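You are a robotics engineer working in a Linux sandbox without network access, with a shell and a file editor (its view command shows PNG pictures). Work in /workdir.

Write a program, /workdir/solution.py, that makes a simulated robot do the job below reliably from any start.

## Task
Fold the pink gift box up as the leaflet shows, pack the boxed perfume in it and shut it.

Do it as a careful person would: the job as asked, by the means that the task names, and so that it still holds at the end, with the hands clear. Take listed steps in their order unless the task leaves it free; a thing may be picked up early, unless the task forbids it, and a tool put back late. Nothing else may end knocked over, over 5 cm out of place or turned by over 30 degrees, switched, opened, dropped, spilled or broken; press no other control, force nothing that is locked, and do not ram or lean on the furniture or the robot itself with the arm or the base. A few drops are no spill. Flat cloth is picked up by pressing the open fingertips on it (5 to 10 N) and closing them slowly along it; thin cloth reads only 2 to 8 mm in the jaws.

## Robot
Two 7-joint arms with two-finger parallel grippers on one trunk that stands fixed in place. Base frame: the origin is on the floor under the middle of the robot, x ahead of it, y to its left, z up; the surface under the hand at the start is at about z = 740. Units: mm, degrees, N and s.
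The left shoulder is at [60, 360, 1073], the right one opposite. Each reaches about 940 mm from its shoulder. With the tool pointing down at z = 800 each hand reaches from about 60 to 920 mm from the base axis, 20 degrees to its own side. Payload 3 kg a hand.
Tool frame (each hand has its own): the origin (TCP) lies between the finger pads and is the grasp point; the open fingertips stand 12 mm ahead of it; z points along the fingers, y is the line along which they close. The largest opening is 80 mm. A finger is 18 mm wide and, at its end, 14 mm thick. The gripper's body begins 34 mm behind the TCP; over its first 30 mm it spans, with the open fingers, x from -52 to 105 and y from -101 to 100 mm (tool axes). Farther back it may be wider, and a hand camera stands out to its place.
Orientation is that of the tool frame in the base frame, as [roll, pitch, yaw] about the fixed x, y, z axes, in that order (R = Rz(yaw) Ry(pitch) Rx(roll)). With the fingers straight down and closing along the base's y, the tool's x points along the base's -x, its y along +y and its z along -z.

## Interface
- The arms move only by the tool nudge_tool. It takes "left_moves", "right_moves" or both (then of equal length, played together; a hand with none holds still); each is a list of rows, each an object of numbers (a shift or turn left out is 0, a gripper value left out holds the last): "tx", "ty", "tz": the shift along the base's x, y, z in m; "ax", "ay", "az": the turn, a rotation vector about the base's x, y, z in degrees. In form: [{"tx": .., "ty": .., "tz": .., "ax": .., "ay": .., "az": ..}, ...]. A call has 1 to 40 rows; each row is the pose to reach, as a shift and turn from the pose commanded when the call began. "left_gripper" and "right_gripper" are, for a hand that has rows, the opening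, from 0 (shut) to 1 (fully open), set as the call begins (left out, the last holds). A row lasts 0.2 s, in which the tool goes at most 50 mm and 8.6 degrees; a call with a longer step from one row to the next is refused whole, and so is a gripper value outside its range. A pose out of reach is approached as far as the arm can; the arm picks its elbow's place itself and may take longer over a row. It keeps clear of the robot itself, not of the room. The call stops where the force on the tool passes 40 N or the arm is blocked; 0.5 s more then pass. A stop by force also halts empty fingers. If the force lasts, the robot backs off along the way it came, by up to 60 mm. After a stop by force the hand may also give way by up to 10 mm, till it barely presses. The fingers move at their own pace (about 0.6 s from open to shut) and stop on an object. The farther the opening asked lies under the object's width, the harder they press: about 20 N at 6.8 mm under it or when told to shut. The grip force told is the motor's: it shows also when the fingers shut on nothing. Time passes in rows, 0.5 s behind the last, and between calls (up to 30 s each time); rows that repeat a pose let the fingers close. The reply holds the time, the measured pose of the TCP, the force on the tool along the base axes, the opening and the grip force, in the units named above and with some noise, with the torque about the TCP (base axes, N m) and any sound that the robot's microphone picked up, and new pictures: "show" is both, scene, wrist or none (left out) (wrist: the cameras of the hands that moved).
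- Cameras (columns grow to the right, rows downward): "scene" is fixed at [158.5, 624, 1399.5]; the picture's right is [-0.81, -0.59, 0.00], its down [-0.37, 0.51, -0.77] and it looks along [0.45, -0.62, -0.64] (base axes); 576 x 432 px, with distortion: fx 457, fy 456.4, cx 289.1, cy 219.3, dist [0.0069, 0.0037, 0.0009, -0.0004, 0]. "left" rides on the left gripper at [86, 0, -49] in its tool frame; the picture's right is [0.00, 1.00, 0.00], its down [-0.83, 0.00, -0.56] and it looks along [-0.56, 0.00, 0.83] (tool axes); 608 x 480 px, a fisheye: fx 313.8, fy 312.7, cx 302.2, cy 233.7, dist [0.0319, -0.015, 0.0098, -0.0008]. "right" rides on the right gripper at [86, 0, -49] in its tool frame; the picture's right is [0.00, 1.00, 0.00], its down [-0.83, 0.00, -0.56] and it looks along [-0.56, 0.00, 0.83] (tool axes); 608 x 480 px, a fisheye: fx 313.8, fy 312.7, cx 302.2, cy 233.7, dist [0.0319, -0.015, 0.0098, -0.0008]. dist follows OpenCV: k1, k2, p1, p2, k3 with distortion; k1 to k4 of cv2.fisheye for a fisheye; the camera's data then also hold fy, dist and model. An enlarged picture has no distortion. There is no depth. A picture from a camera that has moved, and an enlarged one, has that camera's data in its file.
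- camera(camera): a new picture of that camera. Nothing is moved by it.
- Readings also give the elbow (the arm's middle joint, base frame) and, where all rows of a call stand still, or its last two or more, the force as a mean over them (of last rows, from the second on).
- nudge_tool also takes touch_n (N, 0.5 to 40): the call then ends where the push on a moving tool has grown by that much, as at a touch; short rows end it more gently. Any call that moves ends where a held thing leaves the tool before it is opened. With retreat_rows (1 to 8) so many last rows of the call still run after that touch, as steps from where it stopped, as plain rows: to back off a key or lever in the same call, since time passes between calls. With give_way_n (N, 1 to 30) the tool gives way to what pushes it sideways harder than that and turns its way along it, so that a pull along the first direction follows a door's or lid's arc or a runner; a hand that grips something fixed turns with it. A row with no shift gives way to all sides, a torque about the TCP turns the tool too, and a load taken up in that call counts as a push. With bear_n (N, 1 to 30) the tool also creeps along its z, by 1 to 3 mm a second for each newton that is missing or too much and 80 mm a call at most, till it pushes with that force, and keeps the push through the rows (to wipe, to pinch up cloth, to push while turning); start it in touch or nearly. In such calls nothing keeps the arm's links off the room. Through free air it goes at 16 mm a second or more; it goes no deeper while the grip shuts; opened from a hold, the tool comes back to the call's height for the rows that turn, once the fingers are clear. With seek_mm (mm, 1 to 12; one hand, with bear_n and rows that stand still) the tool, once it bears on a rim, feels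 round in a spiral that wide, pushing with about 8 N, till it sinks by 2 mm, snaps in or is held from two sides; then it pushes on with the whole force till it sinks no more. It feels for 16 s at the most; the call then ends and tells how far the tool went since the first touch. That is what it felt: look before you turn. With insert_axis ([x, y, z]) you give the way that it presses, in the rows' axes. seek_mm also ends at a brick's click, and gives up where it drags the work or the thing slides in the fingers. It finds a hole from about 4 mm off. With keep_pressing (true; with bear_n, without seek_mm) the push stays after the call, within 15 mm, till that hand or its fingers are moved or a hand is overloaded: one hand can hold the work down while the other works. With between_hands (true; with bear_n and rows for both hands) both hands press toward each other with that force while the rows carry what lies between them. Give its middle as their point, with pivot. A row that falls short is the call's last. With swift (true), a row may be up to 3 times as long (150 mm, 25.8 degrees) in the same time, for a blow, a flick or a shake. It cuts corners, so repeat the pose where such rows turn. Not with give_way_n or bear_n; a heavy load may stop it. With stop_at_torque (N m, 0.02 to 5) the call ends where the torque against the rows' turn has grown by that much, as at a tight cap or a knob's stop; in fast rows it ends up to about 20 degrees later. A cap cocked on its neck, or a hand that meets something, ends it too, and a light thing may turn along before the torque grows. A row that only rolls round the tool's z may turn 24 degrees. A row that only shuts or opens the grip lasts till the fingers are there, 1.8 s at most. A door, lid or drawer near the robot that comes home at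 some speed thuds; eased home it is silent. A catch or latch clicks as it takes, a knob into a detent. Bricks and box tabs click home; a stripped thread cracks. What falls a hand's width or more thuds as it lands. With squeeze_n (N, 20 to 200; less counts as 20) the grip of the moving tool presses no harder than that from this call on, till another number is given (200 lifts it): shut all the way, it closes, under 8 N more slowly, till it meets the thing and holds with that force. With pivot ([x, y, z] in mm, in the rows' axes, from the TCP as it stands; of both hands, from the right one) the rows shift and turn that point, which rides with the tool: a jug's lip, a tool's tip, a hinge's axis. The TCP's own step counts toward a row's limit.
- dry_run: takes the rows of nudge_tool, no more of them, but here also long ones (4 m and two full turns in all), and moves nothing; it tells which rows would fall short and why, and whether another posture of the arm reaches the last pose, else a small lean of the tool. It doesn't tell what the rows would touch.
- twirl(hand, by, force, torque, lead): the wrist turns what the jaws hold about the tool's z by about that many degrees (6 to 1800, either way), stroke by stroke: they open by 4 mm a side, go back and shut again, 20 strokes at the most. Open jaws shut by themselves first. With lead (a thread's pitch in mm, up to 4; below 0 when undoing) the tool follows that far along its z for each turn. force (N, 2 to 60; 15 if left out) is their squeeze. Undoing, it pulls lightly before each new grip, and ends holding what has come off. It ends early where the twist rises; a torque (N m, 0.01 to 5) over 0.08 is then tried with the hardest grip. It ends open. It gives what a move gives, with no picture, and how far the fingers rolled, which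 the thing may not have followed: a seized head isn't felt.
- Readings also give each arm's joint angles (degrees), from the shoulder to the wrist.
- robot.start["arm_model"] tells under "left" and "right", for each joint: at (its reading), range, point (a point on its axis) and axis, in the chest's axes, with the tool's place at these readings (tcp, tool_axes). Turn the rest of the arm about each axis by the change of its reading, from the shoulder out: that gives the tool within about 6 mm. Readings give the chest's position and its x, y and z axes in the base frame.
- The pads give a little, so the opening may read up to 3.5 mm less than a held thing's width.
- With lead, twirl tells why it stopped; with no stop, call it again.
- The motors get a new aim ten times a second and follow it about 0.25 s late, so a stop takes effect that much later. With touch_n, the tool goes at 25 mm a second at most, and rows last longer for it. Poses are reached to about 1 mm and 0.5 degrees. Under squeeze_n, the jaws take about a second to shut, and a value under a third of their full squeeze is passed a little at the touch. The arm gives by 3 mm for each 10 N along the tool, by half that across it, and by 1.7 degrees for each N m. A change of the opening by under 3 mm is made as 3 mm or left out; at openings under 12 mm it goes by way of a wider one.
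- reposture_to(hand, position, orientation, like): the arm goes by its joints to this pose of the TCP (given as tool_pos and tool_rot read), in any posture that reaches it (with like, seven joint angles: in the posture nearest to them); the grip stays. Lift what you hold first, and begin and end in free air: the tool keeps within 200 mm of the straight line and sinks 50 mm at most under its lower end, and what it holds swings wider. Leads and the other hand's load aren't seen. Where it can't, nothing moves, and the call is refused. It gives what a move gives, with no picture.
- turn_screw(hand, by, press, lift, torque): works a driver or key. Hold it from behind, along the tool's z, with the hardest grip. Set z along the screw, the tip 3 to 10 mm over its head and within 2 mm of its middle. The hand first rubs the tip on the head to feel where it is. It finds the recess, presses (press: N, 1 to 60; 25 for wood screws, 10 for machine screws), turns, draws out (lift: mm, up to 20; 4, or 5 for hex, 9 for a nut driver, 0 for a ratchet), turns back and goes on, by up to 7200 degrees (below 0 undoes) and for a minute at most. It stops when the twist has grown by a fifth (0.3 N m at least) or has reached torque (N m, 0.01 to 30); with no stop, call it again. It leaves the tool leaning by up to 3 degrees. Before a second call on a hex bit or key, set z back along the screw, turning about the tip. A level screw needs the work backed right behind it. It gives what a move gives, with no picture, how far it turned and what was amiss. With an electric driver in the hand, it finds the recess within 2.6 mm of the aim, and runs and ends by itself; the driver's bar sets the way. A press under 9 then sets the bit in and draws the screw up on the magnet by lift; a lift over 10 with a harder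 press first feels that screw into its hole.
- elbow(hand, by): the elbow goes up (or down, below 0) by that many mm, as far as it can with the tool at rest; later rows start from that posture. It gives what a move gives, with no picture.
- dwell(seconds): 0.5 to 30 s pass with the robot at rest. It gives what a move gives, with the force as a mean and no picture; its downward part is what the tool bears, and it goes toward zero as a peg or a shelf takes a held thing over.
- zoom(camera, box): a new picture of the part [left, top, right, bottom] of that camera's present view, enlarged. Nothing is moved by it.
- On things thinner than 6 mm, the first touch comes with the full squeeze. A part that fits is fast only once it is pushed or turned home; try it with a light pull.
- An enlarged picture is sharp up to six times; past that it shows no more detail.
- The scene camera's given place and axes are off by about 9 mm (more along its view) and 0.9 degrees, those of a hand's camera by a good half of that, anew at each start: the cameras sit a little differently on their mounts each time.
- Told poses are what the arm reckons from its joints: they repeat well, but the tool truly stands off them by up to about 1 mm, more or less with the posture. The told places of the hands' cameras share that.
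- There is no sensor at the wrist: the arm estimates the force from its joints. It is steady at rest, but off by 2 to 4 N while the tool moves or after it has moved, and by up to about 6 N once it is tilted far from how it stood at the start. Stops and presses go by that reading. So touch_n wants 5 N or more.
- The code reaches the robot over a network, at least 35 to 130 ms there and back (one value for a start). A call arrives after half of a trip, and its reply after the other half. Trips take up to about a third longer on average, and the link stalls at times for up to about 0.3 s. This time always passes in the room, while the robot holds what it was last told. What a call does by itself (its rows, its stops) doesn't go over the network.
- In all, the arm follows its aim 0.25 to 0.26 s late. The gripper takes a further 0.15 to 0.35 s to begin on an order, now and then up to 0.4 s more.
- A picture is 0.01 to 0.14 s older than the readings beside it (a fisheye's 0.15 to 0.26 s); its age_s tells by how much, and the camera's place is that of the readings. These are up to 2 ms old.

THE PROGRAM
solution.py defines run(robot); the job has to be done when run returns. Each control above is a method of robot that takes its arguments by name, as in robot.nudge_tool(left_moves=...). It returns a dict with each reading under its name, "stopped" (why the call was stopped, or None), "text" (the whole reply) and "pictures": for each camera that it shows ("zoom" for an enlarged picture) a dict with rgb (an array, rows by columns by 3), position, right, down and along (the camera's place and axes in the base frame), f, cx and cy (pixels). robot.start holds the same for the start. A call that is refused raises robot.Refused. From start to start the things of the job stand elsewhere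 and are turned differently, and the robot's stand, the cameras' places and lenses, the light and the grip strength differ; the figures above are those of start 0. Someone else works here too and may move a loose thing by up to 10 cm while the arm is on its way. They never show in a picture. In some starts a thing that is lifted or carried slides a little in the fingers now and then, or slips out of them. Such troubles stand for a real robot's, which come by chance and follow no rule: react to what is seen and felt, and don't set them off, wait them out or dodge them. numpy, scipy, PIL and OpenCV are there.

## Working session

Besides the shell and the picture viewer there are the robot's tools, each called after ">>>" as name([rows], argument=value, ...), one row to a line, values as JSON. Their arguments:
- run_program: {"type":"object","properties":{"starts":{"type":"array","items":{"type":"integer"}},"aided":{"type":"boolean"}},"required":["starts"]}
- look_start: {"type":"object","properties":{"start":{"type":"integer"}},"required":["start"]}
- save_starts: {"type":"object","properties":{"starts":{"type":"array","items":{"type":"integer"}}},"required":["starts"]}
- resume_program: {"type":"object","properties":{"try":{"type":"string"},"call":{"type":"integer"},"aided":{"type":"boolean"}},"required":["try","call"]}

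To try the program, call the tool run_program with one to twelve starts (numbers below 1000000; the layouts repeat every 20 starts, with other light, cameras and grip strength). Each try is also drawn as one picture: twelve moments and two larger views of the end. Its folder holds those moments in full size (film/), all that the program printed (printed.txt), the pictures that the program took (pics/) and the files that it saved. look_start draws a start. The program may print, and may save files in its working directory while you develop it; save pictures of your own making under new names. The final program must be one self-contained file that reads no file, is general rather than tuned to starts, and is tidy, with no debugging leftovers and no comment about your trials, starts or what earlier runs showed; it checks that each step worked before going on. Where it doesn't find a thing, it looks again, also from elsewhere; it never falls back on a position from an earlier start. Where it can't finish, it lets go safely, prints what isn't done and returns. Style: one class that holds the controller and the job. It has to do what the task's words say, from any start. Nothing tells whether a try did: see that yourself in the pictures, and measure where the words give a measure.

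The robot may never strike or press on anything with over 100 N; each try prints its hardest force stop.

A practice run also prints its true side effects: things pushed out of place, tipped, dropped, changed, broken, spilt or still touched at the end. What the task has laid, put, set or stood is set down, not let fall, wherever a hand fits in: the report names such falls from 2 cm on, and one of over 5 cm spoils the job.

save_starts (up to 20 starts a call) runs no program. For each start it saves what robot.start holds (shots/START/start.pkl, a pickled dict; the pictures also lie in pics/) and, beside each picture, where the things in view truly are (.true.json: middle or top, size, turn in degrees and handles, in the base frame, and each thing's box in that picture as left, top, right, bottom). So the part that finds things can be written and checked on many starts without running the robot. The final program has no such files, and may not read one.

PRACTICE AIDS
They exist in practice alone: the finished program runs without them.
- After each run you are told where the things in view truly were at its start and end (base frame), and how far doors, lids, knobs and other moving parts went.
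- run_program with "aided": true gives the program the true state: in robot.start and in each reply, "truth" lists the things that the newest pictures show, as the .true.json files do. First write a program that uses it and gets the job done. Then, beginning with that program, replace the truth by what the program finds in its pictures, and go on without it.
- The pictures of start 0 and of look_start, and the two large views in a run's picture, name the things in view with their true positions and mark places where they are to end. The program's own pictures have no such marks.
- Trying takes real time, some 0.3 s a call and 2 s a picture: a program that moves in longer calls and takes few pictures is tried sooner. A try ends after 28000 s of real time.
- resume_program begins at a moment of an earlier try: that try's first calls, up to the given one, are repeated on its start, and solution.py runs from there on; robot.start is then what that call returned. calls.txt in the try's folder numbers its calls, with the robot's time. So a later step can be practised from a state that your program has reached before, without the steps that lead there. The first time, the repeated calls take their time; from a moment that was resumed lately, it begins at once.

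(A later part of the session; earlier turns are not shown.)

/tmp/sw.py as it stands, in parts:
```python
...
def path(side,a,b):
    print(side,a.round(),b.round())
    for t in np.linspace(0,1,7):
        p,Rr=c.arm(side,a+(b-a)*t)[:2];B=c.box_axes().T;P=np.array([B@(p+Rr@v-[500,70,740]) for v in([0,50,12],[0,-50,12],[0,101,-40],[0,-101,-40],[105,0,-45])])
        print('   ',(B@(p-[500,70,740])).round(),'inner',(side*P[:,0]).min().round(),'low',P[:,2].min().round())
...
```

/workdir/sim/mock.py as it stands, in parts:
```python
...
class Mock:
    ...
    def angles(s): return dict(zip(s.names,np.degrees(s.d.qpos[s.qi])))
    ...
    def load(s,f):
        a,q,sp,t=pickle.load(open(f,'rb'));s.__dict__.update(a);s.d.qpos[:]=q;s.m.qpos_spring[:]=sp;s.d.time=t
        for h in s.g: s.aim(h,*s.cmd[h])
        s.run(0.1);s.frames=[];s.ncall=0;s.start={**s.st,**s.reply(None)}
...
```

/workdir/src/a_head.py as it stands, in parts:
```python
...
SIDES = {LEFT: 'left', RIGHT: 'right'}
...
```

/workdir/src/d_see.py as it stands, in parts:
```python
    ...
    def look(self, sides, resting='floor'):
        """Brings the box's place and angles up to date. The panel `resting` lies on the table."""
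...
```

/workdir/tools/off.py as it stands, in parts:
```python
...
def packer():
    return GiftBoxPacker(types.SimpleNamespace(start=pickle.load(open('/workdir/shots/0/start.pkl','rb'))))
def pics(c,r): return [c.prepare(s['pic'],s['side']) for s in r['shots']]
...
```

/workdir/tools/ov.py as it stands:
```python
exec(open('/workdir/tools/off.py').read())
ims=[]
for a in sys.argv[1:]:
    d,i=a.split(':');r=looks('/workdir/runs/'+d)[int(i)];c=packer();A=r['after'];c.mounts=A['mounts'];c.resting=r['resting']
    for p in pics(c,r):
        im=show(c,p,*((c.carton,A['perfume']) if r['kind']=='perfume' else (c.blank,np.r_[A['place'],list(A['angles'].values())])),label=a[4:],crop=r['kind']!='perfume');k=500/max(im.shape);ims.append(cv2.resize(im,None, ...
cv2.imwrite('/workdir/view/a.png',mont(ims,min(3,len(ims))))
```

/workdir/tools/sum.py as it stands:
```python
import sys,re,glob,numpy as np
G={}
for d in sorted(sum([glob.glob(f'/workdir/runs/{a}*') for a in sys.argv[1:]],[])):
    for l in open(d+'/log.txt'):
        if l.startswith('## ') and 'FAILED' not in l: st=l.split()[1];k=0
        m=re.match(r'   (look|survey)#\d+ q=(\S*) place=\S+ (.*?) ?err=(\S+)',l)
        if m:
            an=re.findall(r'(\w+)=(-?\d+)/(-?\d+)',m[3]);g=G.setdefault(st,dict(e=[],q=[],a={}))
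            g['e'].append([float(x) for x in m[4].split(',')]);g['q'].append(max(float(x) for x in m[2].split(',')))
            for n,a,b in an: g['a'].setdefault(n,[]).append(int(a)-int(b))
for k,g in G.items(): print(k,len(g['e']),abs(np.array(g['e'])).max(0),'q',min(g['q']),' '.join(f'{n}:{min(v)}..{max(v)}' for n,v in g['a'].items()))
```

```bash
cd /workdir; for d in runs/046_start*; do echo "== $d"; grep -n -E "STOP|FAILED" $d/log.txt | grep -v "left the tool" | cut -c1-230; grep "perfume#" $d/log.txt | tail -1 | cut -c1-120; done; echo; awk '/## fold_flap/,/## pack_perfume/' runs/046_start21/log.txt | cut -c1-200; awk '/## pack_perfume/,/## shut_lid/' runs/046_start27/log.txt | cut -c1-170
```

```text
== runs/046_start21
298:## FAILED
   perfume#38 q=0.71 perfume=495,68,85,0,0,16 true=495,64,759,-95.0,0
== runs/046_start25
177:[191] press:415 t=344 L F=1,-0,-2 R p=85,1,30 o=10.5 F=-1,1,1 bear=24 STOP stopped in row 10 (right hand):  at 40 N  | B=82 lfe=83 lbe=81 rt=66 ri=112 | d=1,0,-0
   perfume#37 q=0.84 perfume=503,72,88,0,0,15 true=503,69,759,-92.0,0
== runs/046_start27
180:[194] press:415 t=355 L F=-0,-0,-2 R p=84,0,29 o=9.7 F=0,-2,1 bear=24 STOP stopped in row 5 (right hand):  at 40 N  | B=82 lfe=83 lbe=81 rt=66 ri=113 | d=-0,1,0
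309:## FAILED
   perfume#42 q=0.81 perfume=505,73,89,-0,0,15 true=505,69,759,-91.0,0
== runs/046_start29
   perfume#38 q=0.78 perfume=496,64,88,0,0,16 true=496,62,759,88.0,0
== runs/046_start33
   perfume#37 q=0.74 perfume=495,77,87,0,0,17 true=495,75,759,-92.0,0
== runs/046_start35
   perfume#37 q=0.78 perfume=496,70,88,0,0,16 true=496,66,759,-92.0,0
== runs/046_start36
   perfume#38 q=0.59 perfume=508,80,89,0,0,17 true=509,78,759,90.0,0
== runs/046_start37
180:[194] press:416 t=357 L p=-52,-52,44 o=3.0 F=-2,3,1 R p=84,2,29 o=9.2 F=0,-0,2 STOP stopped (right hand):  at 40 N  | B=82 lfe=84 lbe=82 rt=67 ri=112 | d=-1,3,0
   perfume#37 q=0.79 perfume=537,81,90,0,0,14 true=536,77,759,90.0,0

## fold_flap 0
[293] stand_by:866 t=525 L F=7,-0,20 R p=251,-20,303 o=80.0 F=-1,1,-1 | lt=95 rt=88 li=85 lw=95 rw=94 | d=0,-0,-0 tilt=1
[294] swing:886 t=528 L p=-92,-10,70 o=57.0 F=8,-1,21 R p=250,-20,302 o=80.0 F=3,-2,-2 q=-94,35,123,142,-32,63,-10 asked=-97,33,125,142,-30,62,-11 | lt=95 rt=88 li=85 lw=95 rw=94 | d=-0,-0,-0 tilt=1
[295] stand_by:868 t=529 L F=7,0,20 R p=200,-20,232 o=80.0 F=1,-1,-1 | lt=95 rt=88 li=85 lw=95 rw=94 | d=-0,-0,-0 tilt=1
[296] fold_flap:463 t=531 L F=7,0,21 R p=201,20,282 o=80.0 F=1,-4,0 | lt=95 rt=88 li=85 lw=95 rw=94 | d=-0,-0,-0 tilt=1
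[297] fold_flap:467 t=533 L F=7,2,21 R p=-1,55,206 o=40.0 F=1,-1,1 | lt=95 rt=88 li=85 lw=95 rw=94 | d=-0,-0,-0 tilt=1
[298] fold_flap:468 t=535 L F=7,2,21 R p=-1,55,207 o=2.9 F=1,-1,1 | lt=95 rt=88 li=85 lw=95 rw=94 | d=-0,-0,-0 tilt=1
[299] fold_flap:469 t=538 L F=7,2,21 R p=1,137,89 o=2.9 F=3,2,3 | B=88 LID=-92 TUCK=126 lt=95 rt=88 li=85 lw=95 rw=94 | d=-0,-0,-0 tilt=1
[300] fold_flap:470 t=544 L p=-92,-10,70 o=57.0 F=6,1,21 R p=1,137,88 o=2.9 F=3,1,2 | LID=-92 TUCK=127 lt=95 rt=88 li=85 lw=95 rw=94 | d=-1,-1,-0 tilt=1
[301] fold_flap:471 t=545 L F=7,2,22 R p=0,124,153 o=2.9 F=2,-0,1 | LID=-59 TUCK=84 lt=95 rt=88 li=85 lw=95 rw=94 | d=-1,-0,-0 tilt=1
[302] fold_flap:472 t=547 L F=6,2,21 R p=-0,125,153 o=35.8 F=2,0,-0 | LID=-55 TUCK=74 lt=95 rt=88 li=85 lw=95 rw=94 | d=-1,-0,-0
[303] fold_flap:473 t=548 L F=6,-1,17 R p=1,111,227 o=35.8 F=2,-1,1 | LID=-55 TUCK=74 lt=95 rt=88 li=85 lw=95 rw=94 | d=-1,-0,-0
[304] stand_by:861 t=550 L F=5,-2,21 R p=199,-20,233 o=80.0 F=1,-1,-1 | LID=-55 TUCK=74 lt=95 rt=88 li=85 lw=95 | d=-1,-0,-0
[305] stand_by:866 t=551 L F=5,2,20 R p=250,-21,303 o=80.0 F=2,-2,-1 | LID=-55 TUCK=74 lt=95 rt=88 li=85 lw=95 | d=-1,-0,-0
[306] swing:886 t=554 L p=-92,-10,70 o=57.0 F=5,-1,22 R p=250,-19,302 o=80.0 F=1,-2,-2 q=-82,49,115,140,-46,73,1 asked=-82,49,115,140,-46,73,1 | LID=-55 TUCK=74 lt=95 rt=88 li=85 lw=95 | d=-1,-0,-0
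[307] stand_by:868 t=555 L F=6,2,17 R p=199,-21,232 o=80.0 F=2,-1,2 | LID=-55 TUCK=74 lt=95 rt=88 li=85 lw=95 | d=-1,-0,-0 tilt=1
   look#30 q=0.67 place=492.3,66.0,-95.6 LID=-56/-55 TUCK=54/74 err=-1.8,0.7,-0.0
   q l -56,60,56,134,47,41,31 sw=49 r -68,42,101,140,-49,61,6 sw=43 place 492,66,-96
## FAILED
## fold_flap 1
   look#31 q=0.63 place=492.6,65.9,-95.6 TUCK=56/74 err=-1.7,1.0,-0.1
[312] fold_flap:463 t=561 L F=6,1,22 R p=200,20,283 o=80.0 F=1,-2,-0 | LID=-55 TUCK=74 lt=95 rt=88 li=85 lw=95 | d=2,-1,0 tilt=1
[313] fold_flap:467 t=564 L F=5,1,19 R p=1,137,162 o=40.0 F=1,-1,-1 | LID=-55 TUCK=74 lt=95 rt=88 li=85 lw=95 rw=94 | d=2,-1,0
[314] fold_flap:468 t=565 L F=6,1,20 R p=0,138,162 o=2.9 F=2,-0,-1 | LID=-57 TUCK=59 lt=95 rt=88 li=85 lw=95 rw=94 | d=2,-1,-0
[315] fold_flap:469 t=568 L F=5,1,20 R p=-0,135,88 o=2.9 F=4,-1,1 | B=88 LID=-93 TUCK=128 lt=95 rt=88 li=85 lw=95 rw=94 | d=1,-0,0 tilt=1
[316] fold_flap:470 t=574 L p=-90,-11,70 o=57.0 F=5,1,20 R p=-0,135,88 o=2.9 F=4,-1,1 | B=88 LID=-93 TUCK=128 lt=95 rt=88 li=84 lw=95 rw=94 | d=1,-0,0 tilt=1
[317] fold_flap:471 t=575 L F=5,1,20 R p=-0,125,153 o=2.9 F=4,-2,1 | LID=-60 TUCK=85 lt=95 rt=88 li=84 lw=95 rw=94 | d=1,-1,0
[318] fold_flap:472 t=577 L F=5,1,20 R p=-0,125,153 o=35.8 F=3,-1,2 | LID=-57 TUCK=76 lt=95 rt=88 li=84 lw=95 rw=94 | d=1,-1,0
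[319] fold_flap:473 t=578 L F=5,1,20 R p=-0,110,227 o=35.8 F=0,-1,-2 | LID=-57 TUCK=76 lt=95 rt=88 li=84 lw=95 rw=94 | d=1,-1,0
[320] stand_by:861 t=580 L F=5,2,21 R p=200,-20,233 o=80.0 F=-0,0,-0 | LID=-57 TUCK=76 lt=95 rt=88 li=84 lw=95 | d=1,-1,-0
   look#32 q=0.64 place=492.4,65.5,-95.5 LID=-58/-57 TUCK=62/76 err=-0.7,1.0,0.2
   q l -56,60,56,134,47,41,31 sw=49 r -69,39,101,140,-46,59,4 sw=40 place 492,65,-95
## pack_perfume 0
## pack_perfume 0
[308] grasp_perfume:652 t=550 L F=-0,2,20 R p=375,13,142 o=75.6 F=1,-0,-1 | LID=-54 TUCK=73 rt=88 lw=95 | d=2,-0,1
   perfume#32 q=0.66 perfume=500,-306,90,-0,0,16 true=500,-303,756,-90.0,0
[311] grasp_perfume:652 t=552 L F=-0,1,21 R p=378,14,72 o=75.6 F=-2,-0,1 | LID=-54 TUCK=73 rt=88 lw=95 | d=2,-0,1
   perfume#33 q=0.83 perfume=500,-301,90,-0,0,15 true=500,-303,756,-90.0,0
[314] grasp_perfume:660 t=556 L F=-0,0,21 R p=374,13,27 o=75.6 F=-1,-2,-2 | LID=-54 TUCK=73 rt=88 lw=95 | d=2,-0,1
[315] grasp_perfume:661 t=559 L F=-0,0,21 R p=374,13,27 o=44.8 F=-1,-2,-2 | LID=-54 TUCK=73 rt=88 lw=95 | d=2,-0,1
   perfume#34 q=0.70 perfume=500,-301,-90,0,0,15 true=500,-303,756,-90.0,0 underside=0,-0,28
[318] carry:673 t=563 L F=0,-0,20 R p=153,-40,100 o=10.1 F=0,-2,-2 STOP stopped in row 14 (right hand): the held thing left the tool; the commanded pose is now the measur
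[319] set_down:684 t=565 L F=1,-0,20 R p=153,-40,100 o=22.0 F=0,-2,-1 | rt=88 lw=95 | d=2,-0,1
[320] set_down:685 t=566 L F=-0,-1,19 R p=153,-63,215 o=22.0 F=-0,-2,-1 | LID=-54 TUCK=73 rt=88 lw=95 | d=2,-0,1
[321] stand_by:861 t=568 L F=0,-0,20 R p=199,-19,232 o=79.9 F=-1,-2,-1 | LID=-54 TUCK=73 rt=88 lw=95 | d=2,-0,1
[322] release:637 t=569 L p=-166,-12,124 o=58.0 F=2,-0,-1 | LID=-54 TUCK=73 rt=88 lw=95 rw=95 | d=2,-0,1
[323] stand_by:861 t=571 L p=-251,1,202 o=79.9 F=0,-0,-1 | TUCK=73 rt=88 lw=95 rw=95 | d=2,-0,1
   q l -82,38,65,134,42,67,43 sw=34 r -61,52,97,135,-57,69,7 sw=54 place 501,73,-92
## FAILED
## pack_perfume 1
   look#35 q=0.64 place=501.2,72.0,-91.5  err=-1.0,0.0,-0.1
[327] hold_rim:620 t=575 L p=-98,-9,81 o=58.0 F=0,-0,-1 | LID=-54 TUCK=73 rt=88 lw=95 | d=1,-0,0
[328] hold_rim:622 t=576 L p=-97,-8,70 o=58.0 F=-1,0,2 | LID=-54 TUCK=73 rt=88 lw=95 | d=2,0,0
[329] hold_rim:623 t=578 L p=-96,-8,70 o=58.0 F=-1,0,20 bear=20 | LID=-54 TUCK=73 rt=88 lw=95 | d=2,0,0
   look#36 q=0.61 place=501.8,72.0,-91.8  err=-2.0,0.6,-0.5
[332] grasp_perfume:652 t=581 L F=-1,-1,20 R p=152,-42,142 o=76.0 F=1,0,-2 | LID=-54 rt=88 lw=95 | d=2,-1,0
   perfume#37 q=0.76 perfume=455,-83,87,0,0,15 true=455,-86,756,-93.0,0
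[335] grasp_perfume:652 t=583 L F=-1,-1,20 R p=156,-41,72 o=76.0 F=1,-1,-2 | rt=88 lw=95 | d=2,-1,0
   perfume#38 q=0.72 perfume=455,-83,87,-0,0,15 true=455,-86,756,-93.0,0
[338] grasp_perfume:660 t=587 L F=-1,-1,19 R p=157,-42,27 o=76.0 F=-0,-2,-0 | rt=88 lw=95 | d=2,-1,0
[339] grasp_perfume:661 t=590 L F=-1,-1,19 R p=157,-42,26 o=44.8 F=1,-2,-1 | rt=88 ri=92 lw=95 | d=2,-1,0
   perfume#39 q=0.65 perfume=455,-83,-93,-0,0,15 true=455,-86,756,-93.0,0 underside=-1,-0,27
[342] carry:673 t=592 L F=-1,-1,19 R p=157,-43,99 o=44.8 F=1,-1,-2 | rt=88 ri=92 lw=95 | d=2,-1,0
   perfume#40 q=0.73 perfume=454,-84,-92,0,0,88 true=455,-86,829,-92.0,0 underside=-0,-0,28
[345] carry:675 t=594 L F=-1,-1,20 R p=157,-43,99 o=44.8 F=1,-1,-2 | rt=88 ri=92 lw=95 | d=2,-1,0
[346] carry:673 t=596 L F=-1,-1,20 R p=1,1,100 o=44.8 F=1,-3,-2 | LID=-54 rt=88 ri=92 lw=95 rw=95 | d=2,-1,0
   perfume#41 q=0.69 perfume=503,71,-92,-0,0,89 true=504,69,830,-92.0,0 underside=-0,-0,28
[349] carry:675 t=598 L F=-1,-1,19 R p=1,1,100 o=44.8 F=1,-3,-2 | LID=-54 rt=88 ri=92 lw=95 rw=95 | d=2,-1,0
[350] set_down:683 t=602 L F=-1,-1,18 R p=1,1,29 o=44.8 F=-0,-0,1 | LID=-83 rt=88 ri=92 | d=2,-1,0
[351] set_down:684 t=604 L F=-1,-1,19 R p=1,1,29 o=56.1 F=-0,-2,1 | B=88 LID=-82 rt=88 ri=92 | d=2,0,1
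[352] set_down:685 t=605 L F=-2,-1,20 R p=1,-21,144 o=56.8 F=-0,-2,-1 | LID=-54 rt=88 ri=92 lw=95 rw=95 | d=3,0,1
[353] is_packed:498 t=606 L F=-2,-1,20 R p=-15,-20,156 o=79.8 F=-0,-1,-1 | LID=-54 TUCK=73 rt=88 ri=92 lw=95 rw=95 | d=3,0,1
   perfume#42 q=0.81 perfume=505,73,89,-0,0,15 true=505,69,759,-91.0,0
   q l -59,60,56,135,50,39,29 sw=50 r -16,61,76,108,-65,69,-4 sw=58 place 502,72,-92
## shut_lid 0
```

View /workdir/runs/046_start27/film.png

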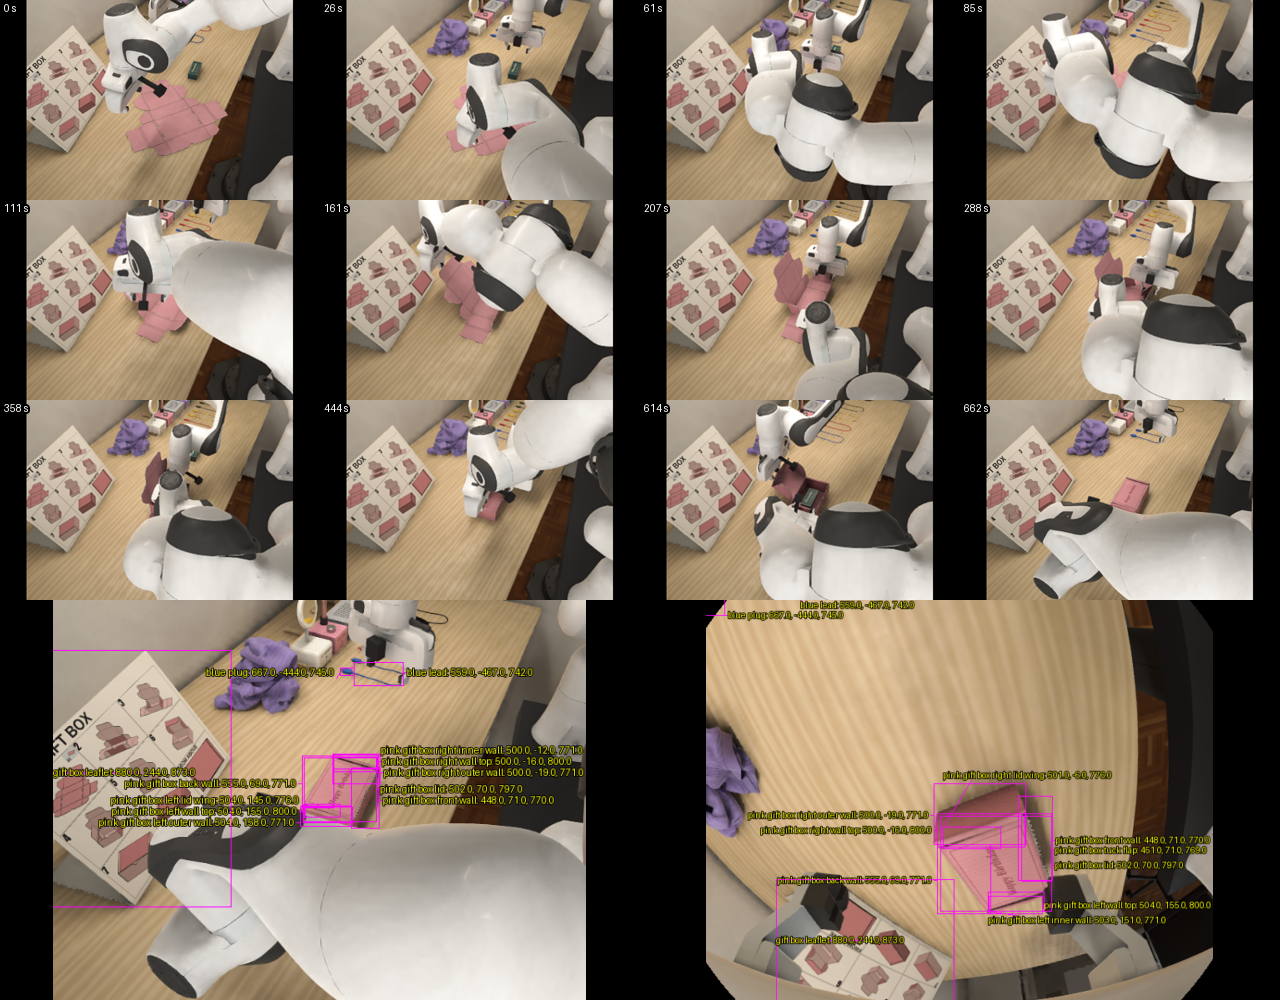

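```bash
cd /workdir && export OMP_NUM_THREADS=1 OPENBLAS_NUM_THREADS=1 && python tools/ov.py 046_start21:30 046_start25:29 2>&1 | tail -5; python tools/sum.py 046 | cut -c1-250 | tail -40; grep -h -o "TUCK=[-0-9]*/[-0-9]*" runs/04[456]_start*/log.txt | tr '\n' ' '
```

```text
survey 8 [0.8 0.7 0.3] q 0.64 
square_blank 19 [0.9 0.7 0.3] q 0.55 
lift_walls 16 [4.  1.1 0.3] q 0.54 F:0..0
bring_to_work_place 12 [1.1 1.2 0.2] q 0.45 
fold_front_wall 16 [1.6 1.4 0.3] q 0.34 F:0..9
fold_back_wall 8 [1.7 1.8 0.2] q 0.53 B:-2..-1 rbe:7..7
fold_back_ear(-1,) 8 [1.2 1.6 0.2] q 0.49 B:-1..0 lbe:0..3 rbe:7..7
fold_front_ear(-1,) 8 [0.9 1.8 0.3] q 0.5 lfe:-1..3 rbe:7..7
fold_back_ear(1,) 24 [0.9 1.8 0.6] q 0.52 B:-3..0 rbe:1..2
fold_front_ear(1,) 8 [1.2 1.7 0.3] q 0.58 rfe:-1..3
fold_side_wall(1,) 32 [2.3 1.6 0.4] q 0.4 B:-2..1
fold_side_wall(-1,) 24 [1.  1.7 0.5] q 0.46 B:-1..0
fold_wing(-1,) 8 [0.9 2.1 0.4] q 0.52 
fold_wing(1,) 16 [2.1 1.2 0.9] q 0.51 rw:-3..9
fold_flap 10 [2.  1.3 0.7] q 0.63 LID:-2..1 TUCK:-20..0
shut_lid 24 [2.1 1.  0.4] q 0.46 LID:-1..1 TUCK:-14..-14 lw:-13..-13 rw:9..9
pack_perfume 2 [2.  0.6 0.5] q 0.61 
TUCK=74/74 TUCK=72/74 TUCK=73/74 TUCK=72/73 TUCK=74/74 TUCK=73/74 TUCK=74/74 TUCK=72/73 TUCK=73/73 TUCK=72/73 TUCK=74/88 TUCK=73/74 TUCK=73/74 TUCK=72/74 TUCK=54/74 TUCK=56/74 TUCK=62/76 TUCK=73/73 TUCK=74/88 TUCK=72/73 TUCK=73/74 TUCK=73/74 TUCK=72/73 TUCK=73/74 TUCK=73/74 
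```

View /workdir/view/a.png

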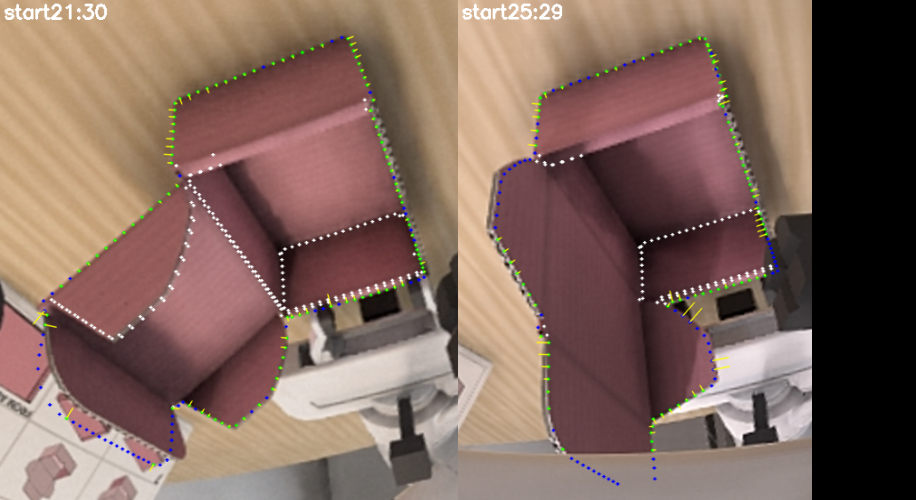

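```bash
cd /workdir && for s in 25 37 29; do echo == $s; awk '/## fold_side_wall\(1/,/## fold_side_wall\(-1/' runs/046_start$s/log.txt | grep -E "lock_side|press:41" | sed -e 's/lfe=[0-9]* lbe=[0-9]*//' | cut -c1-190; done; for d in runs/04[56]_start*; do echo $d $(awk '/## fold_side_wall/{printf " |"} /press:41/&&/bear=/{printf " b"} /click/{printf " CLICK"} /STOP/&&/40 N/{printf " STOP"}' $d/log.txt); done; cat tools/off.py | head -40
```

```text
== 25
[183] lock_side_wall:418 t=333 L F=-2,-2,16 R p=71,-1,33 o=39.9 F=-1,1,4 | B=79  rt=67 ri=78 | d=-0,0,0
[184] lock_side_wall:421 t=334 L F=-2,-2,15 R p=75,-0,34 o=32.2 F=-3,1,2 | B=79  ro=88 rt=67 ri=85 | d=-0,1,0
[185] lock_side_wall:421 t=335 L F=-3,-2,15 R p=79,-0,34 o=24.8 F=-5,-1,-1 | B=79  rt=65 ri=96 | d=-0,1,0
[186] lock_side_wall:421 t=336 L F=-1,-1,15 R p=82,-1,33 o=17.6 F=-6,0,-2 | B=80  rt=64 ri=105 | d=0,-0,-0
[187] press:412 t=337 L F=0,-1,15 R p=85,-1,32 o=17.8 F=-7,0,-2 | B=80  rt=63 ri=109 | d=1,-0,-0
[188] press:413 t=339 L F=1,-1,14 R p=86,-1,32 o=10.8 F=-5,-0,-1 | B=80  rt=63 ri=114 | d=1,-0,-0
[189] press:414 t=340 L F=1,-0,14 R p=86,0,30 o=10.0 F=-3,1,0 STOP stopped in row 2 (right hand): the held thing left the tool; the commanded pose is now the measured one | B=81  rt=61 ri=11
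[190] press:414 t=341 L F=1,-0,14 R p=86,1,30 o=10.5 F=2,-1,6 | B=81  rt=61 ri=117 | d=1,-0,-0
[191] press:415 t=344 L F=1,-0,-2 R p=85,1,30 o=10.5 F=-1,1,1 bear=24 STOP stopped in row 10 (right hand):  at 40 N  | B=82  rt=66 ri=112 | d=1,0,-0
[192] press:412 t=344 L F=-3,-2,2 R p=85,1,32 o=10.7 F=2,2,-3 | B=82  rt=66 ri=112 | d=1,-0,-0 tilt=1
[193] press:413 t=346 L F=-5,-2,4 R p=85,1,32 o=9.8 F=2,2,-2 | B=82  rt=66 ri=113 | d=0,0,-0 tilt=1
[194] press:414 t=347 L F=-5,-1,2 R p=85,1,29 o=10.0 F=4,1,5 | B=82  rt=66 ri=113 | d=0,0,-0
[195] press:415 t=350 L F=-6,-2,2 R p=85,1,29 o=10.7 F=6,-1,24 bear=24 | B=82  rt=70 ri=109 | d=0,0,-0
[196] press:416 t=351 L p=-52,-54,44 o=2.9 F=-5,-2,1 R p=85,1,29 o=10.7 F=6,-1,24 | B=82  rt=70 ri=109 | d=0,0,-0
[197] press:412 t=352 L F=-2,-3,2 R p=87,-1,30 o=9.8 F=-1,4,-2 | B=82  rt=69 ri=111 | d=2,-1,-1
[198] press:413 t=353 L F=1,-3,1 R p=86,-1,30 o=11.4 F=-3,1,0 | B=82  rt=63 ri=114 | d=2,1,-1
[199] press:414 t=354 L F=1,-3,1 R p=86,-1,29 o=11.5 F=0,0,8 | B=82  rt=69 ri=109 | d=1,1,-0
[200] press:415 t=357 L F=-0,-3,-1 R p=85,-1,29 o=12.0 F=4,-2,25 bear=24 | B=82  rt=70 ri=107 | d=1,1,-0
[201] press:416 t=358 L p=-51,-54,44 o=2.9 F=-0,-3,-1 R p=85,-1,29 o=12.0 F=3,-2,25 | B=82  rt=70 ri=107 | d=1,1,-0
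[202] press:412 t=359 L F=0,-1,3 R p=87,-1,31 o=11.2 F=-4,2,-2 | B=82  rt=69 ri=110 | d=2,1,-0
[203] press:413 t=360 L F=0,-1,2 R p=87,-1,30 o=9.3 F=-3,1,-1 | B=82  rt=67 ri=113 | d=1,1,-0
[204] press:414 t=361 L F=0,-1,1 R p=87,-0,29 o=9.3 F=0,0,8 | B=82  rt=69 ri=111 | d=1,1,-0
[205] press:415 t=363 L F=-0,-0,1 R p=86,0,28 o=10.0 F=4,1,25 bear=26 HEARD click, click | B=83  rt=80 ri=100 | d=1,1,-0
[206] press:416 t=364 L p=-51,-54,44 o=2.9 F=-1,-0,0 R p=86,0,28 o=10.0 F=4,1,25 | B=88  rt=80 ri=100 | d=1,1,-0
[207] press:412 t=365 L F=0,-2,2 R p=87,-1,29 o=9.4 F=-2,2,-1 | B=88  rt=81 ri=100 | d=2,-0,-1
[208] press:413 t=367 L F=-0,-2,1 R p=87,-1,29 o=12.6 F=-1,1,-0 | B=88  rt=80 ri=100 | d=1,1,-0
[209] press:414 t=368 L F=0,-1,-0 R p=86,-1,28 o=12.4 F=-0,-1,8 | B=88  rt=80 ri=100 | d=1,1,-0
[210] press:415 t=370 L F=-0,-1,-1 R p=86,-1,27 o=12.4 F=2,-3,20 bear=22 | B=88  | d=1,1,-0
[211] press:416 t=371 L p=-51,-54,44 o=2.9 F=-0,-1,-0 R p=86,-1,27 o=12.4 F=2,-2,20 | B=88  | d=1,1,-0
[212] lock_side_wall:426 t=372 L F=-0,-2,0 R p=87,-1,30 o=23.6 F=-2,-0,0 | B=88  rt=88 | d=1,1,-0
[213] lock_side_wall:427 t=374 L F=-1,-0,1 R p=147,-21,160 o=23.6 F=-1,2,-1 | B=88  rt=88 | d=1,1,-0
== 37
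[185] lock_side_wall:418 t=344 L F=-3,-0,15 R p=71,-1,34 o=39.2 F=-0,-0,2 | B=79  ro=88 rt=67 ri=79 | d=-2,2,0
[186] lock_side_wall:421 t=346 L F=-3,-0,15 R p=75,-1,34 o=33.7 F=-1,-1,2 | B=79  ro=88 rt=65 ri=88 | d=-2,2,0
[187] lock_side_wall:421 t=347 L F=-2,0,15 R p=79,-2,33 o=24.4 F=-2,-0,0 | B=79  rt=63 ri=99 | d=-2,1,-0
[188] lock_side_wall:421 t=349 L F=-1,1,14 R p=82,-2,33 o=17.0 F=-4,0,-0 | B=79  rt=61 ri=109 | d=-1,1,-0
[189] press:412 t=350 L F=-0,1,14 R p=84,-2,32 o=17.0 F=-7,-0,-2 | B=80  rt=61 ri=112 | d=-1,1,-0
[190] press:413 t=352 L F=1,2,15 R p=85,-2,33 o=9.6 F=-4,2,-1 STOP stopped in row 4 (right hand): the held thing left the tool; the commanded pose is now the measured one | B=80  rt=60 ri=11
[191] press:413 t=352 L F=1,3,14 R p=85,-0,33 o=9.6 F=-2,-1,-0 | B=80  rt=60 ri=119 | d=-0,2,0
[192] press:414 t=353 L F=1,3,14 R p=85,1,30 o=9.6 F=-1,1,6 | B=81  rt=60 ri=119 | d=-0,2,0
[193] press:415 t=356 L F=2,3,14 R p=84,1,29 o=10.4 F=3,-4,25 bear=24 | B=82  rt=68 ri=111 | d=-0,2,0
[194] press:416 t=357 L p=-52,-52,44 o=3.0 F=-2,3,1 R p=84,2,29 o=9.2 F=0,-0,2 STOP stopped (right hand):  at 40 N  | B=82  rt=67 ri=112 | d=-1,3,0
[195] press:412 t=358 L F=1,2,3 R p=85,-0,39 o=9.6 F=-0,-0,-4 | B=82  rt=64 ri=116 | d=1,2,-0 tilt=3
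[196] press:413 t=360 L F=1,2,3 R p=85,-0,39 o=9.6 F=-1,-0,-1 | B=82  rt=64 ri=116 | d=1,2,-0 tilt=3
[197] press:414 t=360 L F=1,2,2 R p=85,-0,34 o=9.2 F=0,1,1 | B=82  rt=64 ri=116 | d=0,2,-0
[198] press:415 t=363 L F=2,2,1 R p=85,0,28 o=10.4 F=2,-5,24 bear=24 | B=82  rt=71 ri=108 | d=-0,1,-0
[199] press:416 t=364 L p=-52,-53,44 o=3.0 F=2,2,1 R p=85,0,28 o=10.4 F=2,-5,23 | B=82  rt=73 ri=106 | d=-0,2,-0
[200] press:412 t=365 L F=2,1,3 R p=86,-1,30 o=9.6 F=-2,1,-0 | B=82  rt=71 ri=109 | d=1,1,-1
[201] press:413 t=367 L F=2,1,2 R p=86,-2,30 o=11.1 F=-2,-0,-1 | B=82  rt=70 ri=110 | d=-0,2,-0
[202] press:414 t=368 L F=3,2,1 R p=85,-2,29 o=10.7 F=-1,-3,8 | B=82  rt=72 ri=108 | d=-0,2,-0
[203] press:415 t=370 L F=2,3,-0 R p=84,-1,27 o=10.7 F=1,-6,23 bear=24 HEARD click, click | B=88  | d=-0,2,-0
[204] press:416 t=372 L p=-52,-52,44 o=3.0 F=2,3,0 R p=84,-1,27 o=10.7 F=1,-6,23 | B=88  | d=-0,2,-0
[205] press:412 t=373 L F=3,1,2 R p=87,-2,29 o=11.1 F=-3,-2,-2 | B=88  ri=92 | d=1,2,-0 tilt=1
[206] press:413 t=375 L F=1,1,2 R p=87,-2,28 o=14.1 F=0,-1,-1 | B=88  rt=88 ri=92 | d=-0,2,-0
[207] press:414 t=376 L F=1,1,2 R p=87,-1,27 o=14.1 F=2,-2,5 | B=88  rt=88 ri=92 | d=-0,2,-0
[208] press:415 t=378 L F=1,2,1 R p=86,-1,27 o=14.1 F=5,-7,22 bear=22 | B=88  | d=-0,2,-0
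[209] press:416 t=379 L p=-52,-52,44 o=3.0 F=1,2,1 R p=86,-1,27 o=14.1 F=5,-7,22 | B=88  | d=-0,2,-0
[210] lock_side_wall:426 t=381 L F=-0,1,1 R p=88,-2,30 o=24.1 F=-0,0,-2 | B=88  rt=87 ri=92 | d=-1,2,-0
[211] lock_side_wall:427 t=382 L F=-3,0,3 R p=148,-21,160 o=24.1 F=-1,1,-0 | B=88  rt=87 ri=92 | d=-1,2,-0
== 29
[185] lock_side_wall:418 t=336 L F=-3,-1,15 R p=71,-1,33 o=40.6 F=-1,-1,2 | B=80  ro=88 rt=70 ri=74 | d=-1,1,0
[186] lock_side_wall:421 t=338 L F=-2,-0,15 R p=75,-0,34 o=31.3 F=-2,-1,1 | B=80  ro=88 rt=68 ri=84 | d=-1,1,0
[187] lock_side_wall:421 t=340 L F=-2,-0,15 R p=79,0,33 o=22.3 F=-1,-1,1 | B=80  rt=67 ri=96 | d=-1,1,0
[188] lock_side_wall:421 t=341 L F=-2,-0,15 R p=82,-0,33 o=17.1 F=-1,-1,0 | B=80  rt=64 ri=105 | d=-0,0,-0
[189] press:412 t=342 L F=-1,-0,15 R p=85,-1,32 o=17.1 F=-3,-2,-2 | B=80  rt=64 ri=109 | d=-0,0,-0
[190] press:413 t=344 L F=-1,0,14 R p=86,-1,32 o=9.3 F=-1,-1,-0 STOP stopped in row 4 (right hand): the held thing left the tool; the commanded pose is now the measured one | B=81  rt=64 ri=
[191] press:413 t=345 L F=-1,-1,15 R p=86,0,33 o=9.0 F=2,-1,-0 | B=81  rt=62 ri=118 | d=-0,1,0
[192] press:414 t=347 L F=-0,-0,14 R p=85,-0,29 o=9.9 F=3,-2,6 | B=81  rt=63 ri=116 | d=0,1,0
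[193] press:415 t=349 L F=0,0,14 R p=84,-0,28 o=11.0 F=8,-6,26 bear=24 | B=82  rt=69 ri=108 | d=-0,1,0
[194] press:416 t=350 L p=-53,-54,44 o=2.9 F=-0,-0,14 R p=84,-0,28 o=11.0 F=8,-5,25 | B=82  rt=69 ri=108 | d=-0,1,0
[195] press:412 t=351 L F=0,-1,14 R p=86,-1,31 o=9.6 F=-3,-2,-2 | B=82  rt=68 ri=112 | d=0,0,-0
[196] press:413 t=353 L F=0,-1,14 R p=86,-1,31 o=9.6 F=-3,-2,-1 | B=82  rt=68 ri=112 | d=0,0,-0
[197] press:414 t=354 L F=1,-0,14 R p=86,-1,29 o=9.3 F=-1,-2,5 | B=82  rt=68 ri=112 | d=0,0,-0
[198] press:415 t=356 L F=1,-0,14 R p=85,-1,28 o=10.4 F=3,-5,23 bear=24 HEARD click, click | B=83  rt=80 ri=99 | d=0,0,-0
[199] press:416 t=358 L p=-52,-54,44 o=2.9 F=1,0,14 R p=85,-1,28 o=10.1 F=3,-5,23 | B=88  rt=81 ri=99 | d=0,0,-0
[200] press:412 t=358 L F=1,-2,14 R p=86,-1,30 o=9.6 F=-3,-1,-2 | B=88  rt=81 ri=100 | d=1,0,-0
[201] press:413 t=360 L F=-0,-1,15 R p=86,-1,30 o=12.5 F=0,-1,-0 | B=88  rt=79 ri=100 | d=1,0,-0
[202] press:414 t=361 L F=-0,-1,15 R p=87,-1,28 o=12.5 F=0,-2,4 | B=88  rt=79 ri=100 | d=1,0,-0
[203] press:415 t=364 L F=0,-0,14 R p=86,-1,26 o=12.5 F=4,-4,24 bear=22 | B=88  | d=1,0,-0
[204] press:416 t=365 L p=-52,-54,44 o=2.9 F=0,-0,14 R p=86,-1,26 o=12.5 F=4,-3,24 | B=88  | d=1,0,-0
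[205] lock_side_wall:426 t=366 L F=-0,-1,15 R p=88,-1,30 o=23.5 F=-0,-2,1 | B=88  rt=88 | d=1,0,-0
[206] lock_side_wall:427 t=368 L F=-1,-1,14 R p=147,-22,160 o=23.5 F=1,-2,-1 | B=88  rt=88 | d=0,0,-0
runs/045_start26 STOP | b b CLICK b | b b CLICK b
runs/045_start30 | b b CLICK b | b CLICK STOP b
runs/045_start31 | b b b CLICK b | b CLICK b
runs/045_start32 | b b CLICK b b | CLICK b b
runs/045_start34 STOP | b b b CLICK b | CLICK b b
runs/045_start38 STOP | b STOP b b b CLICK b | CLICK b b
runs/045_start39 | b b STOP b b CLICK b | CLICK b b
runs/045_start44 | b b CLICK b | b CLICK b b
runs/046_start21 | b b b CLICK b | b b CLICK b
runs/046_start25 | b STOP b b b CLICK b | CLICK b b
runs/046_start27 | b STOP b CLICK b | b CLICK b b
runs/046_start29 | b b CLICK b | b b CLICK b
runs/046_start33 | b b CLICK b | b CLICK b
runs/046_start35 | b b b CLICK b | CLICK b b
runs/046_start36 | b b b CLICK b | CLICK b b
runs/046_start37 | b STOP b b CLICK b | b b CLICK b b
import sys,time,types;sys.path.insert(0,'/workdir/tools')
from data import *
np.set_printoptions(precision=1,suppress=True,linewidth=200)
exec(compile(''.join(open('/workdir/src/'+f).read() for f in('a_head.py','b_job.py','c_move.py','d_see.py','e_fit.py','dbg.py')),'sol','exec'))
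def packer():
    return GiftBoxPacker(types.SimpleNamespace(start=pickle.load(open('/workdir/shots/0/start.pkl','rb'))))
def pics(c,r): return [c.prepare(s['pic'],s['side']) for s in r['shots']]
def show(c,p,shape,v,k=2,crop=True,label=''):
    _,px,n,en=c.trace(p,shape,v);o,cl=c.find_edges(p,shape.colour,px,n,3)
    im=cv2.resize(p['rgb'][:,:,::-1],None,fx=k,fy=k,interpolation=cv2.INTER_CUBIC)
    for a,b,e,w,z in zip(px,n,o,cl*en,en):
        A=tuple(((a+.5)*k*8-4).astype(int).tolist())
        cv2.circle(im,A,10,(0,255,0) if w>.5 and abs(e)<1.5 else (255,0,0) if z else (255,255,255),-1,cv2.LINE_AA,3)
        if w>.5: cv2.line(im,A,tuple(((a+b*e*6+.5)*k*8-4).astype(int).tolist()),(0,255,255),1,cv2.LINE_AA,3)
    if crop and len(px):
        lo=np.maximum(px.min(0)-20,0).astype(int)*k;hi=(px.max(0)+20).astype(int)*k;im=im[lo[1]:hi[1],lo[0]:hi[0]].copy()
    cv2.putText(im,label,(4,20),0,0.7,(255,255,255),2);return im
def calib(c,r):
    P=pics(c,r);v=np.r_[500,130,-90,np.zeros(17)]
    v=c.search_box(P[:2],v,240,np.arange(-180,180,10.))
    sp=np.r_[30,30,10,np.zeros(17)]
    v,q=c.fit(P[:2],c.blank,v,sp,(16,10))
    v,q=c.fit(P,c.blank,v,sp,(20,14,8,5,3,3),True);return v,q,P
RUNS=sorted(glob.glob('/workdir/runs/043_*'))+['/workdir/runs/041_start1','/workdir/runs/041_start9']
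```

```bash
cd /workdir && export OMP_NUM_THREADS=1 OPENBLAS_NUM_THREADS=1 && cat tools/data.py tools/ov.py | head -40; cat > /tmp/t9.py <<'E'
import sys;sys.path.insert(0,'/workdir/tools')
from off import *
for d in sorted(glob.glob('/workdir/runs/04[56]_start*')):
    R=load(d);r=[x for x in R if x['kind']=='look'][-1];out=[]
    for tuck,bent in ((None,{'lid':91}),(45,{'lid':91}),(None,{'lid':91,'tuck flap':88})):
        c=packer();p=r['prior'];c.place=p['place'].copy();c.angles=dict(p['angles']);c.loose=set(p['loose']);c.mounts={k:v.copy() for k,v in p['mounts'].items()};c.bent=dict(bent)
        if tuck: c.angles['tuck flap']=tuck
        P=pics(c,r);c.pictures=lambda s:P
        q=[];mb=c.match_box
        def m(*a): z=mb(*a);q.append(z[1]);return z
        c.match_box=m;c.look(SIDES);out.append(f"lid={c.angles['lid']:.1f} tuck={c.angles['tuck flap']:.0f} q={max(q):.2f}")
    print(d[-11:],' | '.join(out),flush=True)
E
python /tmp/t9.py
```

```text
import pickle,glob,json,numpy as np,cv2,sys
sys.path.insert(0,'/workdir/tools')
from mont import mont
def looks(d,load=True):
    R=pickle.load(open(d+'/looks.pkl','rb'));F=[f for f in sorted(glob.glob(d+'/pics/*.png')) if '/000_' not in f];k=0
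    for r in R:
        for s in r['shots']:
            s['file']=f=F[k];k+=1
            assert f.endswith({-1:'left',1:'right'}[s['side']]+'.png'),(f,s)
            if load:
                p=json.load(open(f[:-4]+'.json'));p['rgb']=np.ascontiguousarray(cv2.imread(f)[:,:,::-1]);p['side']=s['side'];s['pic']=p
    return R
exec(open('/workdir/tools/off.py').read())
ims=[]
for a in sys.argv[1:]:
    d,i=a.split(':');r=looks('/workdir/runs/'+d)[int(i)];c=packer();A=r['after'];c.mounts=A['mounts'];c.resting=r['resting']
    for p in pics(c,r):
        im=show(c,p,*((c.carton,A['perfume']) if r['kind']=='perfume' else (c.blank,np.r_[A['place'],list(A['angles'].values())])),label=a[4:],crop=r['kind']!='perfume');k=500/max(im.shape);ims.append(cv2.resize(im,None,fx=k,fy=k,interpolation=cv2.INTER_AREA))
cv2.imwrite('/workdir/view/a.png',mont(ims,min(3,len(ims))))Traceback (most recent call last):
  File "/tmp/t9.py", line 4, in <module>
    R=load(d);r=[x for x in R if x['kind']=='look'][-1];out=[]
      ^^^^
NameError: name 'load' is not defined. Did you mean: 'float'?
```

```bash
cd /workdir && export OMP_NUM_THREADS=1 OPENBLAS_NUM_THREADS=1 && sed -i 's/R=load(d)/R=looks(d)/' /tmp/t9.py && python /tmp/t9.py
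```

```text
045_start26 lid=92.0 tuck=74 q=0.54 | lid=91.9 tuck=48 q=0.48 | lid=92.0 tuck=82 q=0.60
045_start30 lid=91.7 tuck=74 q=0.56 | lid=92.0 tuck=47 q=0.48 | lid=92.0 tuck=88 q=0.68
045_start31 lid=92.1 tuck=74 q=0.58 | lid=92.0 tuck=47 q=0.50 | lid=90.6 tuck=88 q=0.72
045_start32 lid=92.0 tuck=74 q=0.58 | lid=92.0 tuck=47 q=0.51 | lid=92.0 tuck=88 q=0.71
045_start34 lid=91.7 tuck=74 q=0.62 | lid=92.0 tuck=48 q=0.52 | lid=92.6 tuck=82 q=0.74
045_start38 lid=91.8 tuck=74 q=0.55 | lid=92.0 tuck=47 q=0.52 | lid=91.9 tuck=87 q=0.70
045_start39 lid=92.0 tuck=74 q=0.62 | lid=92.0 tuck=48 q=0.54 | lid=91.5 tuck=86 q=0.74
045_start44 lid=92.0 tuck=74 q=0.65 | lid=92.0 tuck=48 q=0.54 | lid=92.1 tuck=82 q=0.82
046_start21 lid=91.9 tuck=75 q=0.68 | lid=91.9 tuck=47 q=0.58 | lid=92.0 tuck=83 q=0.82
046_start25 lid=92.0 tuck=74 q=0.66 | lid=92.0 tuck=48 q=0.54 | lid=92.0 tuck=92 q=0.77
046_start27 lid=92.0 tuck=74 q=0.55 | lid=92.0 tuck=46 q=0.49 | lid=92.0 tuck=88 q=0.70
046_start29 lid=91.9 tuck=76 q=0.59 | lid=91.9 tuck=45 q=0.49 | lid=92.0 tuck=82 q=0.66
046_start33 lid=91.8 tuck=76 q=0.66 | lid=91.8 tuck=45 q=0.54 | lid=91.6 tuck=82 q=0.83
046_start35 lid=92.0 tuck=74 q=0.58 | lid=92.5 tuck=47 q=0.48 | lid=92.4 tuck=82 q=0.72
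046_start36 lid=92.0 tuck=74 q=0.67 | lid=92.0 tuck=45 q=0.57 | lid=92.6 tuck=82 q=0.81
046_start37 lid=91.9 tuck=74 q=0.61 | lid=92.9 tuck=48 q=0.51 | lid=92.0 tuck=88 q=0.69
```

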